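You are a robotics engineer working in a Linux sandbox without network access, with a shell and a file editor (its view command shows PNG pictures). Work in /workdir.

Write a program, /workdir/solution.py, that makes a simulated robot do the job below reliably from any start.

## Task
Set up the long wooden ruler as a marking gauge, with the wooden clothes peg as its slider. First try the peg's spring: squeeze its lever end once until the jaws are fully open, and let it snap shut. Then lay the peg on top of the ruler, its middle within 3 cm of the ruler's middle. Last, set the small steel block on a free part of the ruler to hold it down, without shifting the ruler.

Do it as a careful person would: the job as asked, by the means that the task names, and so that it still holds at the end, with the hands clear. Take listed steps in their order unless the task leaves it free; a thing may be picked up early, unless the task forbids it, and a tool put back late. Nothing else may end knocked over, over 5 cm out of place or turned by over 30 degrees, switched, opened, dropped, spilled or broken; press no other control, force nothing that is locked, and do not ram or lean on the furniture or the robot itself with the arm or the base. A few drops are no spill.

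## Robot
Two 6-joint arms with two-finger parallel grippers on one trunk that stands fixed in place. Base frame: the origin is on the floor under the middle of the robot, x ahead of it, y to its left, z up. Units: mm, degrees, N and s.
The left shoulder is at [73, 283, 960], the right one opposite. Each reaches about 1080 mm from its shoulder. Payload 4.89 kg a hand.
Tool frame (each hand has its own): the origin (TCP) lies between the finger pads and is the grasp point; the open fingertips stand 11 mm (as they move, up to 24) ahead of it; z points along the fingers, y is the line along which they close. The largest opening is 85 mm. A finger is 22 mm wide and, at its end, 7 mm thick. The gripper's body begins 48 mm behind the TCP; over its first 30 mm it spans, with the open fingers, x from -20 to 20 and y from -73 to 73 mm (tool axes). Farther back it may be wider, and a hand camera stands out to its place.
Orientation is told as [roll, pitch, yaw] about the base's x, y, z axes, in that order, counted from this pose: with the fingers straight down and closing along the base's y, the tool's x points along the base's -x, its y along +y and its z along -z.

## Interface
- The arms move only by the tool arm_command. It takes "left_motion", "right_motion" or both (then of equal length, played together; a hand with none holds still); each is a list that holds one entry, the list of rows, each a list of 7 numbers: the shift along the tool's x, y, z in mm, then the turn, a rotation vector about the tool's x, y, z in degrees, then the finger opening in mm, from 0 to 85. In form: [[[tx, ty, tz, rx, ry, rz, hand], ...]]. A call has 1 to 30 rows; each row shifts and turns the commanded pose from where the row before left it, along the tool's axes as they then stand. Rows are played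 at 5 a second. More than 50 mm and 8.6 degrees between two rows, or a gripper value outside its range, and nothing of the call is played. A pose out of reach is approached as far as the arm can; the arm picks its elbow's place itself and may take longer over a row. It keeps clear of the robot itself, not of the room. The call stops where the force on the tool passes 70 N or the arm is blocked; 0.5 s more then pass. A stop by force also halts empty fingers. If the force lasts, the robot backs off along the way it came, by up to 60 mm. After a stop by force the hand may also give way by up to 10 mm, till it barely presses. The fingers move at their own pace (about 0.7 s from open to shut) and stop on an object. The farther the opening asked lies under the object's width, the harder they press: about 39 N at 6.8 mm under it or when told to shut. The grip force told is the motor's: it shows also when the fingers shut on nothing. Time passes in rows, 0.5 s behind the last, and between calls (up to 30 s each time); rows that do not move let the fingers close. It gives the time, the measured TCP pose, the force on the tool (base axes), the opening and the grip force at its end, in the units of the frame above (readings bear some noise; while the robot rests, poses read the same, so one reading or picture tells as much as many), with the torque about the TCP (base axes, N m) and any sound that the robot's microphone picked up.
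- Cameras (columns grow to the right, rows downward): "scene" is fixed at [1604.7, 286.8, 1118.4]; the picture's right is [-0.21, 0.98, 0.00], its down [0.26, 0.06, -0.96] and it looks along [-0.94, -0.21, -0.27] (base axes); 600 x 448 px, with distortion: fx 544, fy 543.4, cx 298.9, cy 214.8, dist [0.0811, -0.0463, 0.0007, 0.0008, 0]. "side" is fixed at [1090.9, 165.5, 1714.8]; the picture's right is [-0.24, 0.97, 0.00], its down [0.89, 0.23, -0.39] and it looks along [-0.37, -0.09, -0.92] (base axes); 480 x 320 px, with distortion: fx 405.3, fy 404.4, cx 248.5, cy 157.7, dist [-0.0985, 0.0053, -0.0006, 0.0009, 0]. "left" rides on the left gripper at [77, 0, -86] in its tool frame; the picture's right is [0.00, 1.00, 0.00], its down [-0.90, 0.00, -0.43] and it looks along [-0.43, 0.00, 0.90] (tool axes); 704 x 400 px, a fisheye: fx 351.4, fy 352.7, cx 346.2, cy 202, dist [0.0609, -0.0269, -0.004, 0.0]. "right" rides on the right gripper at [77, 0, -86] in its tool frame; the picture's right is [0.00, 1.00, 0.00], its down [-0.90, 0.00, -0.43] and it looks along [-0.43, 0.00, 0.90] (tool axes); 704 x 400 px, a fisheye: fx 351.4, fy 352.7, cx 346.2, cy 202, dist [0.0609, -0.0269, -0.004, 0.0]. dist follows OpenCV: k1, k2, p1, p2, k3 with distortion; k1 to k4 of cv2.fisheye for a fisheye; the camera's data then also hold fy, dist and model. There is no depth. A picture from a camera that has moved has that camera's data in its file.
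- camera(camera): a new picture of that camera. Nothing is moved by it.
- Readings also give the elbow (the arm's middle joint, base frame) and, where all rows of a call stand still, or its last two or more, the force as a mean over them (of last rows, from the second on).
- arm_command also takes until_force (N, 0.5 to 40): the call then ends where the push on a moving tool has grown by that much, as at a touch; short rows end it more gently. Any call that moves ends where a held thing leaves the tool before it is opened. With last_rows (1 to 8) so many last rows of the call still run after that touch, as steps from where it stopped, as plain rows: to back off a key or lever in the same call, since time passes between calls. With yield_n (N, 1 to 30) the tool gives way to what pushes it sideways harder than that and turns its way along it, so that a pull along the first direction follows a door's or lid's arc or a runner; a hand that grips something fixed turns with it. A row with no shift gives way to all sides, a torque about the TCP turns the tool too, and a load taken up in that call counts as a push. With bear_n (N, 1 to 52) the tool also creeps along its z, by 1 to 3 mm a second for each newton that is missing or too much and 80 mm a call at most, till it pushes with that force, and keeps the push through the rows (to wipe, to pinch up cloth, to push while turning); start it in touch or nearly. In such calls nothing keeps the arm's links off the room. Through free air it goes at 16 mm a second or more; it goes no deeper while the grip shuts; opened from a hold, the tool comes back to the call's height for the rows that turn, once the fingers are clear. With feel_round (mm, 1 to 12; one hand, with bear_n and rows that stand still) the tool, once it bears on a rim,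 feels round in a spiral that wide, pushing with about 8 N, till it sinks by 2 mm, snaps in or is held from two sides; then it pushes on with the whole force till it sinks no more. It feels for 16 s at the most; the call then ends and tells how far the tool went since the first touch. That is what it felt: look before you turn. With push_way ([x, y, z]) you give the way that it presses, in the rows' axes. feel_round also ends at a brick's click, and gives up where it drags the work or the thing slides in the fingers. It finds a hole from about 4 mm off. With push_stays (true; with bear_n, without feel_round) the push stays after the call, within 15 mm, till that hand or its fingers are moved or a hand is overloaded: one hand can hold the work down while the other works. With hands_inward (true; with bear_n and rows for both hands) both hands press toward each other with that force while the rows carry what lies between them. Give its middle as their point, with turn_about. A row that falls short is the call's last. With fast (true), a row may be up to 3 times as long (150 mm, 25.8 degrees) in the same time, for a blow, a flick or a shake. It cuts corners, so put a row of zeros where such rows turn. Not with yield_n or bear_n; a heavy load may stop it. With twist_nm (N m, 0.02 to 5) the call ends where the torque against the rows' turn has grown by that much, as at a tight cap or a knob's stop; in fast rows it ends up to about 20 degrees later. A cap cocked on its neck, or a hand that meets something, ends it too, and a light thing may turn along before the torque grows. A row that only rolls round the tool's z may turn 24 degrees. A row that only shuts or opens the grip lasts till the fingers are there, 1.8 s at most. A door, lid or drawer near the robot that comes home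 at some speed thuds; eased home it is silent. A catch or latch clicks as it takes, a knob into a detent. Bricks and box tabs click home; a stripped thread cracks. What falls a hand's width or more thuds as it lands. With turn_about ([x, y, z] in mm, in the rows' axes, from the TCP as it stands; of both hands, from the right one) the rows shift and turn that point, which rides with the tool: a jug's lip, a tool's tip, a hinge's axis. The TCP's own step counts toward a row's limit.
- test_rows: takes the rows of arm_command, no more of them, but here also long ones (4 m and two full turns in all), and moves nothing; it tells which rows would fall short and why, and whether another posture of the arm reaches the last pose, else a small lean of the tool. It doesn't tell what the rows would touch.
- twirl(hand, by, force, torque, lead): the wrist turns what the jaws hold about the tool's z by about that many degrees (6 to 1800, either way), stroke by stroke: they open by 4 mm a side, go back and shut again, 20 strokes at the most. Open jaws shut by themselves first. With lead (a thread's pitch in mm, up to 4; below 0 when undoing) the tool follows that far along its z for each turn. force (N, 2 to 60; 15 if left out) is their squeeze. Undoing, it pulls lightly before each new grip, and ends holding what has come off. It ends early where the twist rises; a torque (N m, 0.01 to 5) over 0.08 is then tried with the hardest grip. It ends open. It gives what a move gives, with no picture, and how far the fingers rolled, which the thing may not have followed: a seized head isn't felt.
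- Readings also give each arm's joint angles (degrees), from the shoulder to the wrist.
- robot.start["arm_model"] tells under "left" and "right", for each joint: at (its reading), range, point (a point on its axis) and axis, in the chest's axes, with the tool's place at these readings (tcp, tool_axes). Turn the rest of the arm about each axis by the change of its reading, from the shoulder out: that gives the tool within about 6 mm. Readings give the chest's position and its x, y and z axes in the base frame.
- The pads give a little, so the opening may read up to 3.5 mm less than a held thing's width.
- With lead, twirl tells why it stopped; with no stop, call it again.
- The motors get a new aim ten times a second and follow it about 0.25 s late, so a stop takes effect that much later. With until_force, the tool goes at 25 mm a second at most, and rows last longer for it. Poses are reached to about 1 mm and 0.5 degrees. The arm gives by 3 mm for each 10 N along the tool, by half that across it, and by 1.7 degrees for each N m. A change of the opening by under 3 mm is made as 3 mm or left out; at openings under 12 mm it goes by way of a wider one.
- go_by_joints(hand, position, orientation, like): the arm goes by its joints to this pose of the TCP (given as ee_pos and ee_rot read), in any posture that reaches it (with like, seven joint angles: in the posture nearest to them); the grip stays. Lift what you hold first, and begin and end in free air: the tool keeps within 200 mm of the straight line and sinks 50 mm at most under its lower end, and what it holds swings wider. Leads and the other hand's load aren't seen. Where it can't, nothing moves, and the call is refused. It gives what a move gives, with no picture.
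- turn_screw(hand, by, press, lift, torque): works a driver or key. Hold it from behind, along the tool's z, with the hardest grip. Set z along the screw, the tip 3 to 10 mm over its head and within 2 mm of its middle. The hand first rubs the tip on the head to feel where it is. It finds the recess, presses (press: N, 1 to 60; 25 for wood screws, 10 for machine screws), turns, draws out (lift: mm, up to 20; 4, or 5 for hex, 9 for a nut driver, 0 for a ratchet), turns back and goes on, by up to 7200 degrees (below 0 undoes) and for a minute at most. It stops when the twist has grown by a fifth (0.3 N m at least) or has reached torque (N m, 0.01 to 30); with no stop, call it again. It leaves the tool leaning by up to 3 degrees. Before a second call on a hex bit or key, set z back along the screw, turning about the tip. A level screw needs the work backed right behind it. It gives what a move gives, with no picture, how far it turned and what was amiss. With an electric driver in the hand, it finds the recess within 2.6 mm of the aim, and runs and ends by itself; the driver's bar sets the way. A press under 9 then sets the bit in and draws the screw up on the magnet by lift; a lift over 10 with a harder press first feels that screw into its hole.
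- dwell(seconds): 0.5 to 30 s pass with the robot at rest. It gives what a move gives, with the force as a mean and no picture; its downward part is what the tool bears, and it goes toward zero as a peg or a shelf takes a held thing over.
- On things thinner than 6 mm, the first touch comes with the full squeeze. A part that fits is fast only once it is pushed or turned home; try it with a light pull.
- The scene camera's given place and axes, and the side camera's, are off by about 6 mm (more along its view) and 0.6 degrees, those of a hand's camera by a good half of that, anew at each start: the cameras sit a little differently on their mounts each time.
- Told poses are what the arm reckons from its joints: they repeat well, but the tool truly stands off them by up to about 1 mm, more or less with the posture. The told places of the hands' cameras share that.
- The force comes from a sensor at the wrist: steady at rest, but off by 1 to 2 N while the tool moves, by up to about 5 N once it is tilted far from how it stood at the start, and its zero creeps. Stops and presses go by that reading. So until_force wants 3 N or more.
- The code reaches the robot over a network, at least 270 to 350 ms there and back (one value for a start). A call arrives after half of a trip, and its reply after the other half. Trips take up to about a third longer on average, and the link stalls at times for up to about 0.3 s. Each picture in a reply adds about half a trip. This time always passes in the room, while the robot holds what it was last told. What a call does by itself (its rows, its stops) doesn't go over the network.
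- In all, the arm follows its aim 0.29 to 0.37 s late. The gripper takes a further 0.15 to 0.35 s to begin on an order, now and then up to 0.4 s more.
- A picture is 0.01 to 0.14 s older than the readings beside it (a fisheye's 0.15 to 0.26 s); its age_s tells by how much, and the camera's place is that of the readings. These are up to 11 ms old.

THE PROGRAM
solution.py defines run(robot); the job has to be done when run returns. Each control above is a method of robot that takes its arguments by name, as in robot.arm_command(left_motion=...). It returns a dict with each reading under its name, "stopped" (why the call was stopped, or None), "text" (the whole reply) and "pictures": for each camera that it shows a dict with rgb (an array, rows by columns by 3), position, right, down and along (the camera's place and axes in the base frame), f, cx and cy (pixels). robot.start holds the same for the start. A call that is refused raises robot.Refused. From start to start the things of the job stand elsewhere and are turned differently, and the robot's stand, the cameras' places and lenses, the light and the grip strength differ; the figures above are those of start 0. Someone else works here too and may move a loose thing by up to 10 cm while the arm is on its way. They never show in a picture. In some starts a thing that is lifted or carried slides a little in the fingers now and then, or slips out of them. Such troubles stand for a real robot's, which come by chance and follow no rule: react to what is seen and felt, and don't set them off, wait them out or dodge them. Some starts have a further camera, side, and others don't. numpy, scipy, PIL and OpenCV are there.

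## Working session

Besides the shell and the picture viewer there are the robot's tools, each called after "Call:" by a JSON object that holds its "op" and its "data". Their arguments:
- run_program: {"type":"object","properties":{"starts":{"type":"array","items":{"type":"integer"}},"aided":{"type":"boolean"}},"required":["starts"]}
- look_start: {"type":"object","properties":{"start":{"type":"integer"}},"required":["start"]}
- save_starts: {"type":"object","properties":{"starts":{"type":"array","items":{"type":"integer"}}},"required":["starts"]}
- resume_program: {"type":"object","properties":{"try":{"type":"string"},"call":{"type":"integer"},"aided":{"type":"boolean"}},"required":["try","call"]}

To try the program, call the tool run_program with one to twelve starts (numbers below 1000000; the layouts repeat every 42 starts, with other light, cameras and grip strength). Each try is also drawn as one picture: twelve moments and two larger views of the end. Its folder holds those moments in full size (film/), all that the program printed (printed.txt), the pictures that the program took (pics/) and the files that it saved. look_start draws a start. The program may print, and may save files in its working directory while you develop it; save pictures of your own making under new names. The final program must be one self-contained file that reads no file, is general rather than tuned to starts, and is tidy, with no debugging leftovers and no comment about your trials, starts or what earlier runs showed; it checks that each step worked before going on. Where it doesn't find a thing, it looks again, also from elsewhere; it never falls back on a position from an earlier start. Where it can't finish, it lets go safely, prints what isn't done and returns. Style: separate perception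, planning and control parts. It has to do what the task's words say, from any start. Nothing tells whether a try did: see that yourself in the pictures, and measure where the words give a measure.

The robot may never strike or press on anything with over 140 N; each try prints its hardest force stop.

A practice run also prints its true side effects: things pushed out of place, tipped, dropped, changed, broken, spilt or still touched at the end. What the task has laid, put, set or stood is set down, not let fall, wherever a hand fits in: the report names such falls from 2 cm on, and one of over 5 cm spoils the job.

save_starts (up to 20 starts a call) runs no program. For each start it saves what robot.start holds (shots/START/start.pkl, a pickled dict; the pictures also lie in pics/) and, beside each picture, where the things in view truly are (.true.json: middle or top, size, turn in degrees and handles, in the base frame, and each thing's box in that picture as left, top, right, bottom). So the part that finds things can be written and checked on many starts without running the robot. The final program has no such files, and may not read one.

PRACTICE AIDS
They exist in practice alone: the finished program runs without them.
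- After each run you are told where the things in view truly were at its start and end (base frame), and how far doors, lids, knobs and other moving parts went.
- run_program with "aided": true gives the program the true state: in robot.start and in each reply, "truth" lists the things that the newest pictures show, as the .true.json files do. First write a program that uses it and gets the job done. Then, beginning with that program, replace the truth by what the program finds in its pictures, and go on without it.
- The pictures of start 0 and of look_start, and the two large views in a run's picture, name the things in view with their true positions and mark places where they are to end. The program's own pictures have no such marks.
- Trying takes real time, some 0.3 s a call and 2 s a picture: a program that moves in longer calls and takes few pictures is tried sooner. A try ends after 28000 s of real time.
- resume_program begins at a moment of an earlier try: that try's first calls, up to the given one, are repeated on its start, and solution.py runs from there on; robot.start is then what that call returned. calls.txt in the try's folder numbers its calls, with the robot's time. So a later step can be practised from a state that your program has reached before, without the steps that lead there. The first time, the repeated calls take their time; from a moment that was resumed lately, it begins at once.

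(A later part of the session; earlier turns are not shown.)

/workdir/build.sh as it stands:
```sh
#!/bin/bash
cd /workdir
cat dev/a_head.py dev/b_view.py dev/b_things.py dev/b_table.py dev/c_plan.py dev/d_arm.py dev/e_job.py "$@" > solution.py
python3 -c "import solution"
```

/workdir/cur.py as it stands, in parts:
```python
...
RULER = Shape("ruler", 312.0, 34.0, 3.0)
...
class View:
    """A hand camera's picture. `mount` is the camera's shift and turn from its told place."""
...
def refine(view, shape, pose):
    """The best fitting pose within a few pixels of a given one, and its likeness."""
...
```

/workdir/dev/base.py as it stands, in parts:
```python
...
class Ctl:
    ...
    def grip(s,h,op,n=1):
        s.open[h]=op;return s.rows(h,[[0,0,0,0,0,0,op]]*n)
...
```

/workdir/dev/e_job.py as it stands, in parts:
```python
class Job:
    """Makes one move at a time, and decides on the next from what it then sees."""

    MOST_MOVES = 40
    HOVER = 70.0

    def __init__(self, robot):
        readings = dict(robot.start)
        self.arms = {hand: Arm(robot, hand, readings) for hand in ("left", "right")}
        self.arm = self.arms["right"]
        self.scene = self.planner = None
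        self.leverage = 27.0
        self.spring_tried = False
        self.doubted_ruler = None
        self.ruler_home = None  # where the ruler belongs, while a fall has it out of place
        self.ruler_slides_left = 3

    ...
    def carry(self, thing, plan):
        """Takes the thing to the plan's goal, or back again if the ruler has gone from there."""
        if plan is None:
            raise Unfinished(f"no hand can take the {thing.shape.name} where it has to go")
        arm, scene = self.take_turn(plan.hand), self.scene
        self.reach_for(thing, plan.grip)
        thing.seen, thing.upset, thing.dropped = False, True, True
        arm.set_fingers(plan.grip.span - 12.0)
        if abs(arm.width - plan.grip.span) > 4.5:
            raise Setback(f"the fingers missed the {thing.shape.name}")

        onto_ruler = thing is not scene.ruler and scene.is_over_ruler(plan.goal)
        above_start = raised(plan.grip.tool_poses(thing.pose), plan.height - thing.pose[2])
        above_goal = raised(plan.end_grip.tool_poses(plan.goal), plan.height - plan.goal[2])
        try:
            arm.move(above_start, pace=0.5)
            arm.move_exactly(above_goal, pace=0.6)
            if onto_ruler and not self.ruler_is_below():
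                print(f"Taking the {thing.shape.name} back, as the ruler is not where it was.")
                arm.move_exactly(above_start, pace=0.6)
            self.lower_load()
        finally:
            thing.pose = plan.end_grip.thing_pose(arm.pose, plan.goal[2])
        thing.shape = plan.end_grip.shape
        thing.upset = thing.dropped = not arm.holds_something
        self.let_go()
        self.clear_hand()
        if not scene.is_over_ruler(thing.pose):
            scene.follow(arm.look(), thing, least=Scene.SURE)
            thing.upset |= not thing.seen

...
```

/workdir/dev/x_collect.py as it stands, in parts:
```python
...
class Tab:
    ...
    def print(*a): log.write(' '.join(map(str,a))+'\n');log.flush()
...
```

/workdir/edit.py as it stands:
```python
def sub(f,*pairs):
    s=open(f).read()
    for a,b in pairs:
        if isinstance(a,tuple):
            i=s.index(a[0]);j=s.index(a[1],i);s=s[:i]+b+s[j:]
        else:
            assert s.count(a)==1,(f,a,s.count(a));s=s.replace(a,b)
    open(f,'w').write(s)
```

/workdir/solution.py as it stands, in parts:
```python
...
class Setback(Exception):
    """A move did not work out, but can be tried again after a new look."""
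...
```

Call:
{"op": "run_program", "data": {"starts": [5963,5920,5877,5834,5791,5748,5705,5662,5619,5576,5533,5490]}}

```text
start 5963: the program ran to its end; ended at 357 s after 120 calls; force stops 0; side effects: none; picture: runs/018_start5963/film.png
truly, at the start (base frame, mm): clothes peg lever middle [973.0, -269.0, 764.0], turned to -0.0 degrees (shut 0.0, open 14.0); clothes peg middle [967.0, -265.0, 764.0], turned -90.0 degrees; ruler middle [926.0, 366.0, 761.0], turned -118.0 degrees; steel block middle [857.0, 82.0, 767.0], turned 158.0 degrees
truly, at the end (base frame, mm): clothes peg lever middle [928.0, 358.0, 767.0], turned to -0.0 degrees (shut 0.0, open 14.0); clothes peg middle [924.0, 365.0, 767.0], turned -118.0 degrees; ruler middle [927.0, 366.0, 761.0], turned -118.0 degrees; steel block middle [885.0, 283.0, 770.0], turned 152.0 degrees
truly, parts that move: clothes peg lever turns from 0 (shut) to 14 (open) degrees: -0 at the start, -0 to 14 on the way, -0 at the end; water mister trigger turns from 0 (shut) to 20 (open) degrees: -0 at the start, -0 to -0 on the way, -0 at the end; dial turns from 0 (shut) to 355 (open) degrees: 0 at the start, 0 to 0 on the way, 0 at the end
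Looking again, as the load slipped out.
The marking gauge is set up.

start 5920: the program ran to its end; ended at 279 s after 96 calls; force stops 0; side effects: none; picture: runs/018_start5920/film.png
truly, at the start (base frame, mm): clothes peg lever middle [984.0, 9.0, 764.0], turned to -0.0 degrees (shut 0.0, open 14.0); clothes peg middle [978.0, 13.0, 764.0], turned -90.0 degrees; ruler middle [825.0, 299.0, 761.0], turned -142.0 degrees; steel block middle [915.0, 94.0, 767.0], turned -53.0 degrees
truly, at the end (base frame, mm): clothes peg lever middle [825.0, 295.0, 767.0], turned to -0.0 degrees (shut 0.0, open 14.0); clothes peg middle [824.0, 302.0, 767.0], turned -142.0 degrees; ruler middle [825.0, 299.0, 761.0], turned -142.0 degrees; steel block middle [896.0, 354.0, 770.0], turned -53.0 degrees
truly, parts that move: clothes peg lever turns from 0 (shut) to 14 (open) degrees: -0 at the start, -0 to 14.1 on the way, -0 at the end; water mister trigger turns from 0 (shut) to 20 (open) degrees: -0 at the start, -0 to -0 on the way, -0 at the end
Looking again, as the load slipped out.
The marking gauge is set up.

start 5877: the program ran to its end; ended at 226 s after 82 calls; force stops 0; side effects: none; picture: runs/018_start5877/film.png
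truly, at the start (base frame, mm): clothes peg lever middle [908.0, 82.0, 764.0], turned to -0.0 degrees (shut 0.0, open 14.0); clothes peg middle [902.0, 86.0, 764.0], turned -90.0 degrees; ruler middle [866.0, 315.0, 761.0], turned -38.0 degrees; steel block middle [1012.0, 13.0, 767.0], turned -108.0 degrees
truly, at the end (base frame, mm): clothes peg lever middle [870.0, 316.0, 767.0], turned to -0.0 degrees (shut 0.0, open 14.0); clothes peg middle [864.0, 313.0, 767.0], turned -38.0 degrees; ruler middle [866.0, 315.0, 761.0], turned -38.0 degrees; steel block middle [935.0, 259.0, 770.0], turned -128.0 degrees
truly, parts that move: clothes peg lever turns from 0 (shut) to 14 (open) degrees: -0 at the start, -0 to 14 on the way, -0 at the end; water mister trigger turns from 0 (shut) to 20 (open) degrees: -0 at the start, -0 to -0 on the way, -0 at the end
Looking again, as the peg is not where it was.
The marking gauge is set up.

start 5834: the program ran to its end; ended at 248 s after 80 calls; force stops 0; side effects: none; picture: runs/018_start5834/film.png
truly, at the start (base frame, mm): clothes peg lever middle [786.0, -203.0, 764.0], turned to -0.0 degrees (shut 0.0, open 14.0); clothes peg middle [780.0, -199.0, 764.0], turned -90.0 degrees; ruler middle [688.0, 59.0, 761.0], turned -87.0 degrees; steel block middle [756.0, 129.0, 767.0], turned -58.0 degrees; paste glass middle [1007.0, 349.0, 788.0], turned -90.0 degrees; rudder middle [1005.0, 247.0, 761.0], turned -88.0 degrees; tissue square middle [1011.0, 239.0, 761.0], its own corners [[974.0, 282.0, 760.0], [975.0, 197.0, 760.0], [1049.0, 200.0, 760.0], [1046.0, 277.0, 760.0]], 100% lying open; wheel middle [1006.0, 103.0, 761.0], turned -70.0 degrees; paste brush middle [1033.0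, 470.0, 799.0], turned -101.0 degrees
truly, at the end (base frame, mm): clothes peg lever middle [691.0, 55.0, 767.0], turned to -0.0 degrees (shut 0.0, open 14.0); clothes peg middle [684.0, 58.0, 767.0], turned -87.0 degrees; ruler middle [688.0, 59.0, 761.0], turned -87.0 degrees; steel block middle [692.0, -31.0, 770.0], turned 3.0 degrees
truly, parts that move: clothes peg lever turns from 0 (shut) to 14 (open) degrees: -0 at the start, -0 to 14.1 on the way, -0 at the end; dial turns from 0 (shut) to 355 (open) degrees: 0 at the start, 0 to 0 on the way, 0 at the end; water mister trigger turns from 0 (shut) to 20 (open) degrees: -0 at the start, -0 to -0 on the way, -0 at the end
The marking gauge is set up.

start 5791: the program ran to its end; ended at 371 s after 132 calls; force stops 0; side effects: none; picture: runs/018_start5791/film.png
truly, at the start (base frame, mm): clothes peg lever middle [985.0, -95.0, 764.0], turned to -0.0 degrees (shut 0.0, open 14.0); clothes peg middle [979.0, -91.0, 764.0], turned -90.0 degrees; ruler middle [925.0, 269.0, 761.0], turned 50.0 degrees; steel block middle [956.0, 17.0, 767.0], turned -147.0 degrees
truly, at the end (base frame, mm): clothes peg lever middle [924.0, 262.0, 767.0], turned to -0.0 degrees (shut 0.0, open 14.0); clothes peg middle [921.0, 269.0, 767.0], turned -130.0 degrees; ruler middle [923.0, 268.0, 761.0], turned 50.0 degrees; steel block middle [867.0, 198.0, 770.0], turned 140.0 degrees
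truly, parts that move: clothes peg lever turns from 0 (shut) to 14 (open) degrees: -0 at the start, -0 to 14 on the way, -0 at the end; water mister trigger turns from 0 (shut) to 20 (open) degrees: -0 at the start, -0 to -0 on the way, -0 at the end
Looking again, as the peg is not where it was.
The marking gauge is set up.

start 5748: the program ran to its end; ended at 261 s after 92 calls; force stops 0; side effects: none; picture: runs/018_start5748/film.png
truly, at the start (base frame, mm): clothes peg lever middle [729.0, -248.0, 764.0], turned to -0.0 degrees (shut 0.0, open 14.0); clothes peg middle [723.0, -244.0, 764.0], turned -90.0 degrees; ruler middle [955.0, 188.0, 761.0], turned -97.0 degrees; steel block middle [891.0, -85.0, 767.0], turned 3.0 degrees
truly, at the end (base frame, mm): clothes peg lever middle [958.0, 183.0, 767.0], turned to -0.0 degrees (shut 0.0, open 14.0); clothes peg middle [952.0, 187.0, 767.0], turned -97.0 degrees; ruler middle [955.0, 188.0, 761.0], turned -97.0 degrees; steel block middle [945.0, 98.0, 770.0], turned -6.0 degrees
truly, parts that move: clothes peg lever turns from 0 (shut) to 14 (open) degrees: -0 at the start, -0 to 14.1 on the way, -0 at the end; water mister trigger turns from 0 (shut) to 20 (open) degrees: -0 at the start, -0 to -0 on the way, -0 at the end
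Looking again, as the peg is not where it was.
The marking gauge is set up.

start 5705: the program ran to its end; ended at 381 s after 129 calls; force stops 0; side effects: none; picture: runs/018_start5705/film.png
truly, at the start (base frame, mm): clothes peg lever middle [904.0, -104.0, 764.0], turned to -0.0 degrees (shut 0.0, open 14.0); clothes peg middle [898.0, -100.0, 764.0], turned -90.0 degrees; ruler middle [808.0, 200.0, 761.0], turned -96.0 degrees; steel block middle [802.0, -111.0, 767.0], turned 41.0 degrees; paste glass middle [1057.0, 399.0, 788.0], turned -90.0 degrees; rudder middle [1055.0, 297.0, 761.0], turned -88.0 degrees; tissue square middle [1061.0, 289.0, 761.0], its own corners [[1024.0, 332.0, 760.0], [1025.0, 247.0, 760.0], [1099.0, 250.0, 760.0], [1096.0, 327.0, 760.0]], 100% lying open
truly, at the end (base frame, mm): clothes peg lever middle [811.0, 202.0, 767.0], turned to -0.0 degrees (shut 0.0, open 14.0); clothes peg middle [805.0, 199.0, 767.0], turned 84.0 degrees; ruler middle [808.0, 200.0, 761.0], turned -96.0 degrees; steel block middle [799.0, 110.0, 770.0], turned -5.0 degrees
truly, parts that move: clothes peg lever turns from 0 (shut) to 14 (open) degrees: -0 at the start, -0 to 14 on the way, -0 at the end; dial turns from 0 (shut) to 355 (open) degrees: 0 at the start, 0 to 0 on the way, 0 at the end; water mister trigger turns from 0 (shut) to 20 (open) degrees: -0 at the start, -0 to -0 on the way, -0 at the end
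Looking again, as the peg is not where it was.
Looking again, as the load slipped out.
The marking gauge is set up.

start 5662: the program ran to its end; ended at 259 s after 87 calls; force stops 0; side effects: none; picture: runs/018_start5662/film.png
truly, at the start (base frame, mm): clothes peg lever middle [711.0, 100.0, 764.0], turned to -0.0 degrees (shut 0.0, open 14.0); clothes peg middle [705.0, 104.0, 764.0], turned -90.0 degrees; ruler middle [827.0, 154.0, 761.0], turned -64.0 degrees; steel block middle [881.0, -133.0, 767.0], turned -122.0 degrees; paste glass middle [1007.0, 349.0, 788.0], turned -90.0 degrees; paste brush middle [1033.0, 470.0, 799.0], turned -101.0 degrees; wing frame middle [1030.0, -220.0, 762.0], turned -86.0 degrees; rudder middle [1005.0, 247.0, 761.0], turned -88.0 degrees; tissue square middle [1011.0, 239.0, 761.0], its own corners [[974.0, 282.0, 760.0], [975.0, 197.0, 760.0], [1049.0, 200.0, 760.0], [1046.0, 277.0, 760.0]], 100% lying open; lid middle [980.0, 720.0, 878.0], turned -78.0 degrees
truly, at the end (base frame, mm): clothes peg lever middle [833.0, 150.0, 767.0], turned to -0.0 degrees (shut 0.0, open 14.0); clothes peg middle [825.0, 150.0, 767.0], turned -64.0 degrees; ruler middle [827.0, 154.0, 761.0], turned -64.0 degrees; steel block middle [867.0, 72.0, 770.0], turned -154.0 degrees
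truly, parts that move: clothes peg lever turns from 0 (shut) to 14 (open) degrees: -0 at the start, -0 to 14 on the way, -0 at the end; dial turns from 0 (shut) to 355 (open) degrees: 0 at the start, 0 to 0 on the way, 0 at the end; water mister trigger turns from 0 (shut) to 20 (open) degrees: -0 at the start, -0 to -0 on the way, -0 at the end
Looking again, as the peg is not where it was.
The marking gauge is set up.

start 5619: the program ran to its end; ended at 265 s after 94 calls; force stops 0; side effects: none; picture: runs/018_start5619/film.png
truly, at the start (base frame, mm): clothes peg lever middle [935.0, -24.0, 764.0], turned to -0.0 degrees (shut 0.0, open 14.0); clothes peg middle [929.0, -20.0, 764.0], turned -90.0 degrees; ruler middle [877.0, 307.0, 761.0], turned -67.0 degrees; steel block middle [781.0, 8.0, 767.0], turned -126.0 degrees
truly, at the end (base frame, mm): clothes peg lever middle [882.0, 306.0, 767.0], turned to -0.0 degrees (shut 0.0, open 14.0); clothes peg middle [875.0, 307.0, 767.0], turned -67.0 degrees; ruler middle [877.0, 307.0, 761.0], turned -67.0 degrees; steel block middle [911.0, 227.0, 770.0], turned -158.0 degrees
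truly, parts that move: clothes peg lever turns from 0 (shut) to 14 (open) degrees: -0 at the start, -0 to 14 on the way, -0 at the end; water mister trigger turns from 0 (shut) to 20 (open) degrees: -0 at the start, -0 to -0 on the way, -0 at the end
The marking gauge is set up.

start 5576: the program ran to its end; ended at 265 s after 89 calls; force stops 0; side effects: none; picture: runs/018_start5576/film.png
truly, at the start (base frame, mm): clothes peg lever middle [781.0, -305.0, 764.0], turned to -0.0 degrees (shut 0.0, open 14.0); clothes peg middle [775.0, -301.0, 764.0], turned -90.0 degrees; ruler middle [795.0, 114.0, 761.0], turned 84.0 degrees; steel block middle [1012.0, 137.0, 767.0], turned 72.0 degrees
truly, at the end (base frame, mm): clothes peg lever middle [799.0, 109.0, 767.0], turned to -0.0 degrees (shut 0.0, open 14.0); clothes peg middle [793.0, 114.0, 767.0], turned -96.0 degrees; ruler middle [795.0, 114.0, 761.0], turned 84.0 degrees; steel block middle [804.0, 202.0, 770.0], turned -6.0 degrees
truly, parts that move: clothes peg lever turns from 0 (shut) to 14 (open) degrees: -0 at the start, -0 to 14 on the way, -0 at the end; water mister trigger turns from 0 (shut) to 20 (open) degrees: -0 at the start, -0 to -0 on the way, -0 at the end
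Looking again, as the peg is not where it was.
The marking gauge is set up.

start 5533: the program ran to its end; ended at 253 s after 93 calls; force stops 0; side effects: none; picture: runs/018_start5533/film.png
truly, at the start (base frame, mm): clothes peg lever middle [774.0, 126.0, 764.0], turned to -0.0 degrees (shut 0.0, open 14.0); clothes peg middle [768.0, 130.0, 764.0], turned -90.0 degrees; ruler middle [834.0, 394.0, 761.0], turned -53.0 degrees; steel block middle [962.0, -108.0, 767.0], turned 49.0 degrees
truly, at the end (base frame, mm): clothes peg lever middle [838.0, 392.0, 767.0], turned to -0.0 degrees (shut 0.0, open 14.0); clothes peg middle [831.0, 391.0, 767.0], turned -53.0 degrees; ruler middle [834.0, 394.0, 761.0], turned -53.0 degrees; steel block middle [888.0, 321.0, 770.0], turned 37.0 degrees
truly, parts that move: clothes peg lever turns from 0 (shut) to 14 (open) degrees: -0 at the start, -0 to 14 on the way, -0 at the end; water mister trigger turns from 0 (shut) to 20 (open) degrees: -0 at the start, -0 to -0 on the way, -0 at the end
The marking gauge is set up.

start 5490: the program ran to its end; ended at 373 s after 130 calls; force stops 0; side effects: none; picture: runs/018_start5490/film.png
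truly, at the start (base frame, mm): clothes peg lever middle [818.0, 15.0, 764.0], turned to -0.0 degrees (shut 0.0, open 14.0); clothes peg middle [812.0, 19.0, 764.0], turned -90.0 degrees; ruler middle [769.0, 283.0, 761.0], turned 121.0 degrees; steel block middle [925.0, -72.0, 767.0], turned 149.0 degrees
truly, at the end (base frame, mm): clothes peg lever middle [774.0, 279.0, 767.0], turned to -0.0 degrees (shut 0.0, open 14.0); clothes peg middle [767.0, 279.0, 767.0], turned -59.0 degrees; ruler middle [769.0, 282.0, 761.0], turned 121.0 degrees; steel block middle [816.0, 205.0, 770.0], turned -150.0 degrees
truly, parts that move: clothes peg lever turns from 0 (shut) to 14 (open) degrees: -0 at the start, -0 to 14.1 on the way, -0 at the end; water mister trigger turns from 0 (shut) to 20 (open) degrees: -0 at the start, -0 to -0 on the way, -0 at the end
Looking again, as the load slipped out.
Looking again, as the load slipped out.
Looking again, as the load slipped out.
The marking gauge is set up.
```

```bash
cd /workdir && ls runs/018_start5791/pics | grep png | tr '\n' ' '; cat mont.py; awk '{printf "%s:%s%s ", $1, $2, ($4=="camera"?"C":"")}' runs/018_start5791/calls.txt
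```

```text
000_left.png 000_right.png 000_scene.png 000_side.png 004_left.png 006_left.png 010_left.png 015_right.png 018_right.png 022_right.png 028_left.png 034_right.png 037_right.png 042_right.png 053_right.png 059_left.png 063_left.png 066_left.png 070_left.png 072_left.png 074_left.png 081_left.png 083_left.png 085_left.png 090_left.png 093_left.png 095_left.png 098_left.png 104_left.png 111_left.png 114_left.png 116_left.png 120_left.png 122_left.png 126_left.png 131_left.png 138_left.png 141_left.png 145_left.png 148_left.png 155_left.png 161_left.png import sys,cv2,numpy as np
def mont(files,out,cols,w=None):
    ims=[cv2.imread(f) if isinstance(f,str) else f for f in files]
    ims=[i for i in ims if i is not None]
    if w: ims=[cv2.resize(i,(w,int(i.shape[0]*w/i.shape[1])),interpolation=cv2.INTER_AREA if w<i.shape[1] else cv2.INTER_CUBIC) for i in ims]
    H=max(i.shape[0] for i in ims);W=max(i.shape[1] for i in ims)
    rows=(len(ims)+cols-1)//cols
    M=np.zeros((rows*H,cols*W,3),np.uint8)
    for k,i in enumerate(ims): M[k//cols*H:k//cols*H+i.shape[0],k%cols*W:k%cols*W+i.shape[1]]=i
    cv2.imwrite(out,M)
if __name__=='__main__':
    mont(sys.argv[4:],sys.argv[1],int(sys.argv[2]),int(sys.argv[3]))
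1:3.6 2:6.1 3:6.4C 4:10.1 5:10.4C 6:17.6 7:19.3 8:19.6C 9:27.7 10:29.4 11:32.3 12:32.6C 13:36.1 14:36.5C 15:43.6 16:45.3 17:45.6C 18:66.4 19:68.1 20:72.8 21:73.2C 22:79.8 23:86.7 24:90.3 25:90.6C 26:93.5 27:93.9C 28:99.6 29:101.1 30:102.6 31:102.9C 32:105.7 33:107.5 34:109.4 35:113.4 36:117.9 37:119.6 38:122.2 39:122.5C 40:130.9 41:134.9 42:139.6 43:139.8C 44:147.6 45:149.3 46:149.6C 47:152.5 48:154.1 49:154.4C 50:159.2 51:160.7 52:161.0C 53:163.8 54:164.1C 55:166.0 56:166.3C 57:171.2 58:173.1 59:180.0 60:181.7 61:182.1C 62:187.0 63:187.3C 64:190.7 65:191.0C 66:195.1 67:197.2 68:200.4 69:200.7C 70:209.8 71:210.1C 72:213.6 73:213.9C 74:219.1 75:220.7 76:221.0C 77:224.7 78:226.4 79:230.5 80:232.0 81:232.3C 82:235.0 83:236.6 84:239.2 85:241.5 86:247.0 87:247.3C 88:253.2 89:253.5C 90:259.3 91:259.7C 92:273.4 93:274.9 94:275.2C 95:278.9 96:279.2C 97:284.0 98:285.5 99:287.0 100:287.4C 101:290.7 102:292.5 103:294.0 104:294.5C 105:297.6 106:299.3 107:301.9 108:304.0 109:309.6 110:309.9C 111:319.8 112:322.5 113:322.8C 114:325.3 115:326.9 116:327.2C 117:331.9 118:333.4 119:333.7C 120:335.8 121:337.4 122:339.3 123:341.0 124:348.0 125:348.3C 126:351.2 127:353.2 128:355.7 129:357.6 130:363.2 131:363.5C 132:370.8 
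```

```bash
cd /workdir && python3 mont.py v/a.png 3 520 $(for i in 090 098 104 111 114 116 120 126 131; do echo runs/018_start5791/pics/${i}_left.png; done)
```

```text
(no output)
```

View /workdir/v/a.png

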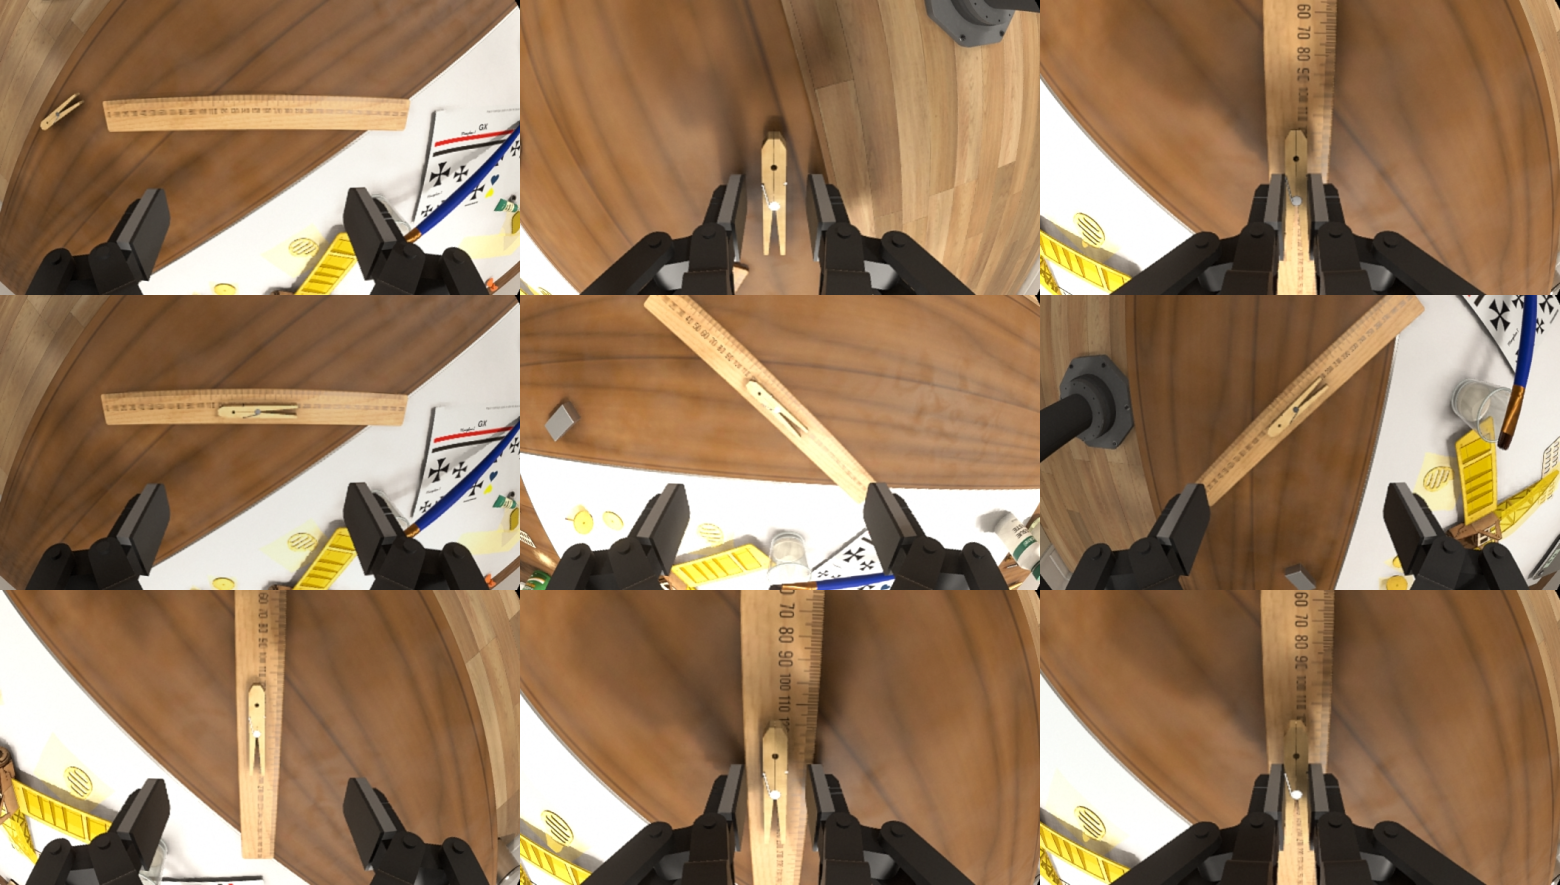

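```bash
cd /workdir && export OMP_NUM_THREADS=1 && cp solution.py cur.py && cat > t20.py <<'EOF'
import sys, json, numpy as np, cv2
from cur import *
def load(f):
    p = json.load(open(f + '.json')); p['rgb'] = cv2.imread(f + '.png')[..., ::-1]
    for k in ('position','right','down','along','dist'): p[k] = np.array(p[k])
    return View(p, np.array([0,0,3000,0,0,0.]), 85, np.zeros(6))
if __name__ == '__main__':
    d = sys.argv[1]; pose = np.array(eval(sys.argv[2]), float)
    for i in sys.argv[3:]:
        v = load(f'runs/{d}/pics/{i}'); v.clear[:] = 1
        q, s = refine(v, RULER, pose); q, s = refine(v, RULER, q)
        print(i, v.position.round(1), q.round(2), round(s, 2))
EOF
python3 t20.py 018_start5791 "[925,269,759.5,50]" 028_left 059_left 074_left 090_left 111_left 138_left 161_left; for i in 104 126 131; do python3 -c "
import json;p=json.load(open('runs/018_start5791/pics/${i}_left.json'));print(p['position'])"; done
```

```text
028_left [864.4 316.  999. ] [921.69 269.18 759.5   50.08] 0.79
059_left [865.8 318.7 995.3] [921.68 268.98 759.5   50.1 ] 0.79
074_left [866.5  24.9 875.5] [923.25 266.74 759.5   50.3 ] 0.21
090_left [866.4 316.6 995.4] [921.86 268.95 759.5   50.25] 0.78
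111_left [865.2 316.6 995.7] [919.71 267.43 759.5   50.12] 0.79
138_left [863.9 314.4 995.4] [919.58 267.78 759.5   50.13] 0.78
161_left [863.3 315.7 995.6] [919.62 267.45 759.5   50.14] 0.59
[873.2, 203.2, 890.3]
[874.3, 204.0, 875.0]
[870.1, 202.9, 890.1]
```

```bash
cd /workdir && export OMP_NUM_THREADS=1 && python3 - <<'EOF'
from edit import sub
sub('dev/e_job.py',
('''    HOVER = 70.0
''','''    HOVER = 70.0
    SQUEEZE = 14.0  # how far the opening asked lies under a held thing's width
'''),
('''        self.leverage = 27.0
''','''        self.leverage = 27.0  # from the peg's spring to where the pads press its lever
'''),
('''plan.grip.span - 12.0''','''plan.grip.span - self.SQUEEZE'''),
('''        thing.shape = plan.end_grip.shape
        thing.upset = thing.dropped = not arm.holds_something
''','''        if not arm.holds_something:
            raise Setback("the load slipped out on its way down")
        thing.shape, thing.upset, thing.dropped = plan.end_grip.shape, False, False
'''))
EOF
./build.sh && md5sum solution.py && sed -n '/^    def carry(self, thing, plan)/,/^    def reach_for/p' solution.py
```

```text
db47bfc283081524d7d895eb0669a093  solution.py
    def carry(self, thing, plan):
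        """Takes the thing to the plan's goal, or back again if the ruler has gone from there."""
        if plan is None:
            raise Unfinished(f"no hand can take the {thing.shape.name} where it has to go")
        arm, scene = self.take_turn(plan.hand), self.scene
        self.reach_for(thing, plan.grip)
        thing.seen, thing.upset, thing.dropped = False, True, True
        arm.set_fingers(plan.grip.span - self.SQUEEZE)
        if abs(arm.width - plan.grip.span) > 4.5:
            raise Setback(f"the fingers missed the {thing.shape.name}")

        onto_ruler = thing is not scene.ruler and scene.is_over_ruler(plan.goal)
        above_start = raised(plan.grip.tool_poses(thing.pose), plan.height - thing.pose[2])
        above_goal = raised(plan.end_grip.tool_poses(plan.goal), plan.height - plan.goal[2])
        try:
            arm.move(above_start, pace=0.5)
            arm.move_exactly(above_goal, pace=0.6)
            if onto_ruler and not self.ruler_is_below():
                print(f"Taking the {thing.shape.name} back, as the ruler is not where it was.")
                arm.move_exactly(above_start, pace=0.6)
            self.lower_load()
        finally:
            thing.pose = plan.end_grip.thing_pose(arm.pose, plan.goal[2])
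        if not arm.holds_something:
            raise Setback("the load slipped out on its way down")
        thing.shape, thing.upset, thing.dropped = plan.end_grip.shape, False, False
        self.let_go()
        self.clear_hand()
        if not scene.is_over_ruler(thing.pose):
            scene.follow(arm.look(), thing, least=Scene.SURE)
            thing.upset |= not thing.seen

    def reach_for(self, thing, grip):
```

Call:
{"op": "run_program", "data": {"starts": [5447,5404,5361,5318,5275,5232,5189,5146,5103,5060,5017,4974]}}

```text
start 5447: the program ran to its end; ended at 280 s after 96 calls; force stops 0; side effects: none; picture: runs/019_start5447/film.png
truly, at the start (base frame, mm): clothes peg lever middle [972.0, -112.0, 764.0], turned to -0.0 degrees (shut 0.0, open 14.0); clothes peg middle [966.0, -108.0, 764.0], turned -90.0 degrees; ruler middle [744.0, 67.0, 761.0], turned 82.0 degrees; steel block middle [911.0, 62.0, 767.0], turned 0.0 degrees
truly, at the end (base frame, mm): clothes peg lever middle [748.0, 63.0, 767.0], turned to -0.0 degrees (shut 0.0, open 14.0); clothes peg middle [742.0, 67.0, 767.0], turned -98.0 degrees; ruler middle [744.0, 67.0, 761.0], turned 82.0 degrees; steel block middle [757.0, 155.0, 770.0], turned -8.0 degrees
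truly, parts that move: clothes peg lever turns from 0 (shut) to 14 (open) degrees: -0 at the start, -0 to 14 on the way, -0 at the end; water mister trigger turns from 0 (shut) to 20 (open) degrees: -0 at the start, -0 to -0 on the way, -0 at the end
The marking gauge is set up.

start 5404: the program ran to its end; ended at 228 s after 78 calls; force stops 0; side effects: none; picture: runs/019_start5404/film.png
truly, at the start (base frame, mm): clothes peg lever middle [749.0, 97.0, 764.0], turned to -0.0 degrees (shut 0.0, open 14.0); clothes peg middle [743.0, 101.0, 764.0], turned -90.0 degrees; ruler middle [768.0, 349.0, 761.0], turned -106.0 degrees; steel block middle [933.0, -84.0, 767.0], turned 84.0 degrees
truly, at the end (base frame, mm): clothes peg lever middle [770.0, 344.0, 767.0], turned to -0.0 degrees (shut 0.0, open 14.0); clothes peg middle [765.0, 349.0, 767.0], turned -106.0 degrees; ruler middle [768.0, 349.0, 761.0], turned -106.0 degrees; steel block middle [743.0, 263.0, 770.0], turned 164.0 degrees
truly, parts that move: clothes peg lever turns from 0 (shut) to 14 (open) degrees: -0 at the start, -0 to 14.1 on the way, -0 at the end; dial turns from 0 (shut) to 355 (open) degrees: 0 at the start, 0 to 0 on the way, 0 at the end; water mister trigger turns from 0 (shut) to 20 (open) degrees: -0 at the start, -0 to -0 on the way, -0 at the end
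The marking gauge is set up.

start 5361: the program ran to its end; ended at 278 s after 92 calls; force stops 0; side effects: none; picture: runs/019_start5361/film.png
truly, at the start (base frame, mm): clothes peg lever middle [887.0, -91.0, 764.0], turned to -0.0 degrees (shut 0.0, open 14.0); clothes peg middle [881.0, -87.0, 764.0], turned -90.0 degrees; ruler middle [785.0, 327.0, 761.0], turned 70.0 degrees; steel block middle [678.0, 65.0, 767.0], turned -125.0 degrees
truly, at the end (base frame, mm): clothes peg lever middle [787.0, 322.0, 767.0], turned to -0.0 degrees (shut 0.0, open 14.0); clothes peg middle [783.0, 327.0, 767.0], turned -110.0 degrees; ruler middle [785.0, 327.0, 761.0], turned 70.0 degrees; steel block middle [755.0, 243.0, 770.0], turned -20.0 degrees
truly, parts that move: clothes peg lever turns from 0 (shut) to 14 (open) degrees: -0 at the start, -0 to 14 on the way, -0 at the end; water mister trigger turns from 0 (shut) to 20 (open) degrees: -0 at the start, -0 to -0 on the way, -0 at the end
Looking again, as the peg is not where it was.
The marking gauge is set up.

start 5318: the program ran to its end; ended at 239 s after 84 calls; force stops 0; side effects: none; picture: runs/019_start5318/film.png
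truly, at the start (base frame, mm): clothes peg lever middle [911.0, 102.0, 764.0], turned to -0.0 degrees (shut 0.0, open 14.0); clothes peg middle [905.0, 106.0, 764.0], turned -90.0 degrees; ruler middle [818.0, 403.0, 761.0], turned 85.0 degrees; steel block middle [835.0, 90.0, 767.0], turned 37.0 degrees
truly, at the end (base frame, mm): clothes peg lever middle [821.0, 400.0, 767.0], turned to -0.0 degrees (shut 0.0, open 14.0); clothes peg middle [815.0, 404.0, 767.0], turned -95.0 degrees; ruler middle [818.0, 403.0, 761.0], turned 85.0 degrees; steel block middle [810.0, 316.0, 770.0], turned -5.0 degrees
truly, parts that move: clothes peg lever turns from 0 (shut) to 14 (open) degrees: -0 at the start, -0 to 14 on the way, -0 at the end; dial turns from 0 (shut) to 355 (open) degrees: 0 at the start, 0 to 0 on the way, 0 at the end; water mister trigger turns from 0 (shut) to 20 (open) degrees: -0 at the start, -0 to -0 on the way, -0 at the end
The marking gauge is set up.

start 5275: the program ran to its end; ended at 290 s after 96 calls; force stops 0; side effects: none; picture: runs/019_start5275/film.png
truly, at the start (base frame, mm): clothes peg lever middle [843.0, -343.0, 764.0], turned to -0.0 degrees (shut 0.0, open 14.0); clothes peg middle [837.0, -339.0, 764.0], turned -90.0 degrees; ruler middle [817.0, 168.0, 761.0], turned -112.0 degrees; steel block middle [948.0, -58.0, 767.0], turned -50.0 degrees
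truly, at the end (base frame, mm): clothes peg lever middle [818.0, 163.0, 767.0], turned to -0.0 degrees (shut 0.0, open 14.0); clothes peg middle [814.0, 169.0, 767.0], turned -112.0 degrees; ruler middle [817.0, 168.0, 761.0], turned -112.0 degrees; steel block middle [783.0, 84.0, 770.0], turned -21.0 degrees
truly, parts that move: clothes peg lever turns from 0 (shut) to 14 (open) degrees: -0 at the start, -0 to 14 on the way, -0 at the end; water mister trigger turns from 0 (shut) to 20 (open) degrees: -0 at the start, -0 to -0 on the way, -0 at the end
Looking again, as the peg is not where it was.
The marking gauge is set up.

start 5232: the program ran to its end; ended at 235 s after 79 calls; force stops 0; side effects: none; picture: runs/019_start5232/film.png
truly, at the start (base frame, mm): clothes peg lever middle [705.0, -301.0, 764.0], turned to -0.0 degrees (shut 0.0, open 14.0); clothes peg middle [699.0, -297.0, 764.0], turned -90.0 degrees; ruler middle [696.0, 225.0, 761.0], turned 85.0 degrees; steel block middle [712.0, 28.0, 767.0], turned 59.0 degrees
truly, at the end (base frame, mm): clothes peg lever middle [699.0, 220.0, 767.0], turned to -0.0 degrees (shut 0.0, open 14.0); clothes peg middle [693.0, 225.0, 767.0], turned -95.0 degrees; ruler middle [696.0, 225.0, 761.0], turned 85.0 degrees; steel block middle [704.0, 313.0, 770.0], turned -5.0 degrees
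truly, parts that move: clothes peg lever turns from 0 (shut) to 14 (open) degrees: -0 at the start, -0 to 14 on the way, -0 at the end; water mister trigger turns from 0 (shut) to 20 (open) degrees: -0 at the start, -0 to -0 on the way, -0 at the end
The marking gauge is set up.

start 5189: the program ran to its end; ended at 396 s after 132 calls; force stops 0; side effects: none; picture: runs/019_start5189/film.png
truly, at the start (base frame, mm): clothes peg lever middle [812.0, -293.0, 764.0], turned to -0.0 degrees (shut 0.0, open 14.0); clothes peg middle [806.0, -289.0, 764.0], turned -90.0 degrees; ruler middle [710.0, 165.0, 761.0], turned -68.0 degrees; steel block middle [940.0, -130.0, 767.0], turned 173.0 degrees; rudder middle [1005.0, 247.0, 761.0], turned -88.0 degrees; tissue square middle [1011.0, 239.0, 761.0], its own corners [[974.0, 282.0, 760.0], [975.0, 197.0, 760.0], [1049.0, 200.0, 760.0], [1046.0, 277.0, 760.0]], 100% lying open; paste glass middle [1007.0, 349.0, 788.0], turned -90.0 degrees; wheel middle [1006.0, 103.0, 761.0], turned -70.0 degrees; tissue scrap middle [1005.0, 59.0, 780.0], its own corners [[978.0, 46.0, 793.0], [1030.0, 63.0, 801.0], [1029.0, 77.0, 768.0], [979.0, 61.0, 761.0]], 41% lying open; tissue scrap middle [1014.0, 96.0, 762.0], its own corners [[1003.0, 132.0, 762.0], [974.0, 99.0, 761.0], [1031.0, 62.0, 760.0], [1050.0, 92.0, 761.0]], 100% lying open; wheel on a stick middle [1007.0, 58.0, 776.0], turned 17.0 degrees; cocktail stick middle [1017.0, 29.0, 769.0], turned 17.0 degrees
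truly, at the end (base frame, mm): clothes peg lever middle [714.0, 161.0, 767.0], turned to -0.0 degrees (shut 0.0, open 14.0); clothes peg middle [707.0, 162.0, 767.0], turned -68.0 degrees; ruler middle [710.0, 165.0, 761.0], turned -68.0 degrees; steel block middle [743.0, 82.0, 770.0], turned -158.0 degrees
truly, parts that move: clothes peg lever turns from 0 (shut) to 14 (open) degrees: -0 at the start, -0 to 14.1 on the way, -0 at the end; dial turns from 0 (shut) to 355 (open) degrees: 0 at the start, 0 to 0 on the way, 0 at the end; water mister trigger turns from 0 (shut) to 20 (open) degrees: -0 at the start, -0 to -0 on the way, -0 at the end
Looking again, as the peg is not where it was.
Looking again, as the load slipped out.
Looking again, as the load slipped out.
The marking gauge is set up.

start 5146: the program ran to its end; ended at 208 s after 73 calls; force stops 0; side effects: none; picture: runs/019_start5146/film.png
truly, at the start (base frame, mm): clothes peg lever middle [895.0, 14.0, 764.0], turned to -0.0 degrees (shut 0.0, open 14.0); clothes peg middle [889.0, 18.0, 764.0], turned -90.0 degrees; ruler middle [871.0, 370.0, 761.0], turned -103.0 degrees; steel block middle [852.0, -115.0, 767.0], turned -173.0 degrees; wing frame middle [1030.0, -170.0, 762.0], turned -86.0 degrees; wing tissue middle [1020.0, -375.0, 760.0], its own corners [[988.0, -285.0, 760.0], [978.0, -460.0, 760.0], [1052.0, -464.0, 760.0], [1062.0, -289.0, 760.0]], 100% lying open; paste glass middle [1007.0, 399.0, 788.0], turned -90.0 degrees; rudder middle [1005.0, 297.0, 761.0], turned -88.0 degrees; tissue square middle [1011.0, 289.0, 761.0], its own corners [[974.0, 332.0, 760.0], [975.0, 247.0, 760.0], [1049.0, 250.0, 760.0], [1046.0, 327.0, 760.0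]], 100% lying open; paste brush middle [1034.0, 520.0, 799.0], turned -101.0 degrees
truly, at the end (base frame, mm): clothes peg lever middle [874.0, 366.0, 767.0], turned to -0.0 degrees (shut 0.0, open 14.0); clothes peg middle [868.0, 371.0, 767.0], turned -103.0 degrees; ruler middle [871.0, 370.0, 761.0], turned -103.0 degrees; steel block middle [852.0, 285.0, 770.0], turned 167.0 degrees
truly, parts that move: clothes peg lever turns from 0 (shut) to 14 (open) degrees: -0 at the start, -0 to 14 on the way, -0 at the end; water mister trigger turns from 0 (shut) to 20 (open) degrees: -0 at the start, -0 to -0 on the way, -0 at the end; dial turns from 0 (shut) to 355 (open) degrees: 0 at the start, 0 to 0 on the way, 0 at the end
The marking gauge is set up.

start 5103: the program ran to its end; ended at 295 s after 102 calls; force stops 0; side effects: none; picture: runs/019_start5103/film.png
truly, at the start (base frame, mm): clothes peg lever middle [1019.0, -225.0, 764.0], turned to -0.0 degrees (shut 0.0, open 14.0); clothes peg middle [1013.0, -221.0, 764.0], turned -90.0 degrees; ruler middle [841.0, 369.0, 761.0], turned 45.0 degrees; steel block middle [1022.0, -87.0, 767.0], turned -49.0 degrees; rudder middle [1055.0, 247.0, 761.0], turned -88.0 degrees; paste glass middle [1057.0, 349.0, 788.0], turned -90.0 degrees; tissue square middle [1061.0, 239.0, 761.0], its own corners [[1024.0, 282.0, 760.0], [1025.0, 197.0, 760.0], [1099.0, 200.0, 760.0], [1096.0, 277.0, 760.0]], 100% lying open; wheel middle [1056.0, 103.0, 761.0], turned -70.0 degrees; tissue scrap middle [1064.0, 96.0, 762.0], its own corners [[1053.0, 132.0, 762.0], [1024.0, 99.0, 761.0], [1081.0, 62.0, 760.0], [1100.0, 92.0, 761.0]], 100% lying open; tissue scrap middle [1055.0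, 59.0, 780.0], its own corners [[1028.0, 46.0, 793.0], [1080.0, 63.0, 801.0], [1079.0, 77.0, 768.0], [1029.0, 61.0, 761.0]], 41% lying open; wheel on a stick middle [1057.0, 58.0, 776.0], turned 17.0 degrees; paste brush middle [1083.0, 470.0, 799.0], turned -101.0 degrees; cocktail stick middle [1067.0, 29.0, 769.0], turned 17.0 degrees
truly, at the end (base frame, mm): clothes peg lever middle [843.0, 364.0, 767.0], turned to -0.0 degrees (shut 0.0, open 14.0); clothes peg middle [842.0, 371.0, 767.0], turned -135.0 degrees; ruler middle [841.0, 369.0, 761.0], turned 45.0 degrees; steel block middle [779.0, 305.0, 770.0], turned -44.0 degrees
truly, parts that move: clothes peg lever turns from 0 (shut) to 14 (open) degrees: -0 at the start, -0 to 14 on the way, -0 at the end; water mister trigger turns from 0 (shut) to 20 (open) degrees: -0 at the start, -0 to -0 on the way, -0 at the end; dial turns from 0 (shut) to 355 (open) degrees: 0 at the start, 0 to 0 on the way, 0 at the end
The marking gauge is set up.

start 5060: the program ran to its end; ended at 346 s after 124 calls; force stops 0; side effects: none; picture: runs/019_start5060/film.png
truly, at the start (base frame, mm): clothes peg lever middle [967.0, -196.0, 764.0], turned to -0.0 degrees (shut 0.0, open 14.0); clothes peg middle [961.0, -192.0, 764.0], turned -90.0 degrees; ruler middle [820.0, 98.0, 761.0], turned 8.0 degrees; steel block middle [1010.0, -75.0, 767.0], turned 23.0 degrees
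truly, at the end (base frame, mm): clothes peg lever middle [825.0, 101.0, 767.0], turned to -0.0 degrees (shut 0.0, open 14.0); clothes peg middle [822.0, 94.0, 767.0], turned 8.0 degrees; ruler middle [820.0, 98.0, 761.0], turned 8.0 degrees; steel block middle [911.0, 111.0, 770.0], turned 98.0 degrees
truly, parts that move: clothes peg lever turns from 0 (shut) to 14 (open) degrees: -0 at the start, -0 to 14 on the way, -0 at the end; water mister trigger turns from 0 (shut) to 20 (open) degrees: -0 at the start, -0 to -0 on the way, -0 at the end; dial turns from 0 (shut) to 355 (open) degrees: 0 at the start, 0 to 0 on the way, 0 at the end
The marking gauge is set up.

start 5017: the program ran to its end; ended at 265 s after 91 calls; force stops 0; side effects: none; picture: runs/019_start5017/film.png
truly, at the start (base frame, mm): clothes peg lever middle [786.0, -302.0, 764.0], turned to -0.0 degrees (shut 0.0, open 14.0); clothes peg middle [780.0, -298.0, 764.0], turned -90.0 degrees; ruler middle [782.0, 71.0, 761.0], turned 101.0 degrees; steel block middle [885.0, -196.0, 767.0], turned -142.0 degrees
truly, at the end (base frame, mm): clothes peg lever middle [785.0, 70.0, 767.0], turned to -0.0 degrees (shut 0.0, open 14.0); clothes peg middle [778.0, 72.0, 767.0], turned -79.0 degrees; ruler middle [782.0, 71.0, 761.0], turned 101.0 degrees; steel block middle [799.0, -13.0, 770.0], turned -169.0 degrees
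truly, parts that move: clothes peg lever turns from 0 (shut) to 14 (open) degrees: -0 at the start, -0 to 14.1 on the way, -0 at the end; water mister trigger turns from 0 (shut) to 20 (open) degrees: -0 at the start, -0 to -0 on the way, -0 at the end; dial turns from 0 (shut) to 355 (open) degrees: 0 at the start, 0 to 0 on the way, 0 at the end
Looking again, as the peg is not where it was.
The marking gauge is set up.

start 4974: the program ran to its end; ended at 347 s after 118 calls; force stops 0; side effects: none; picture: runs/019_start4974/film.png
truly, at the start (base frame, mm): clothes peg lever middle [894.0, -345.0, 764.0], turned to -0.0 degrees (shut 0.0, open 14.0); clothes peg middle [888.0, -341.0, 764.0], turned -90.0 degrees; ruler middle [919.0, 274.0, 761.0], turned 108.0 degrees; steel block middle [1059.0, -136.0, 767.0], turned -24.0 degrees
truly, at the end (base frame, mm): clothes peg lever middle [925.0, 272.0, 767.0], turned to -0.0 degrees (shut 0.0, open 14.0); clothes peg middle [918.0, 274.0, 767.0], turned -72.0 degrees; ruler middle [919.0, 274.0, 761.0], turned 108.0 degrees; steel block middle [948.0, 191.0, 770.0], turned 18.0 degrees
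truly, parts that move: clothes peg lever turns from 0 (shut) to 14 (open) degrees: -0 at the start, -0 to 14.1 on the way, -0 at the end; water mister trigger turns from 0 (shut) to 20 (open) degrees: -0 at the start, -0 to -0 on the way, -0 at the end; dial turns from 0 (shut) to 355 (open) degrees: 0 at the start, 0 to 0 on the way, 0 at the end
The marking gauge is set up.
```

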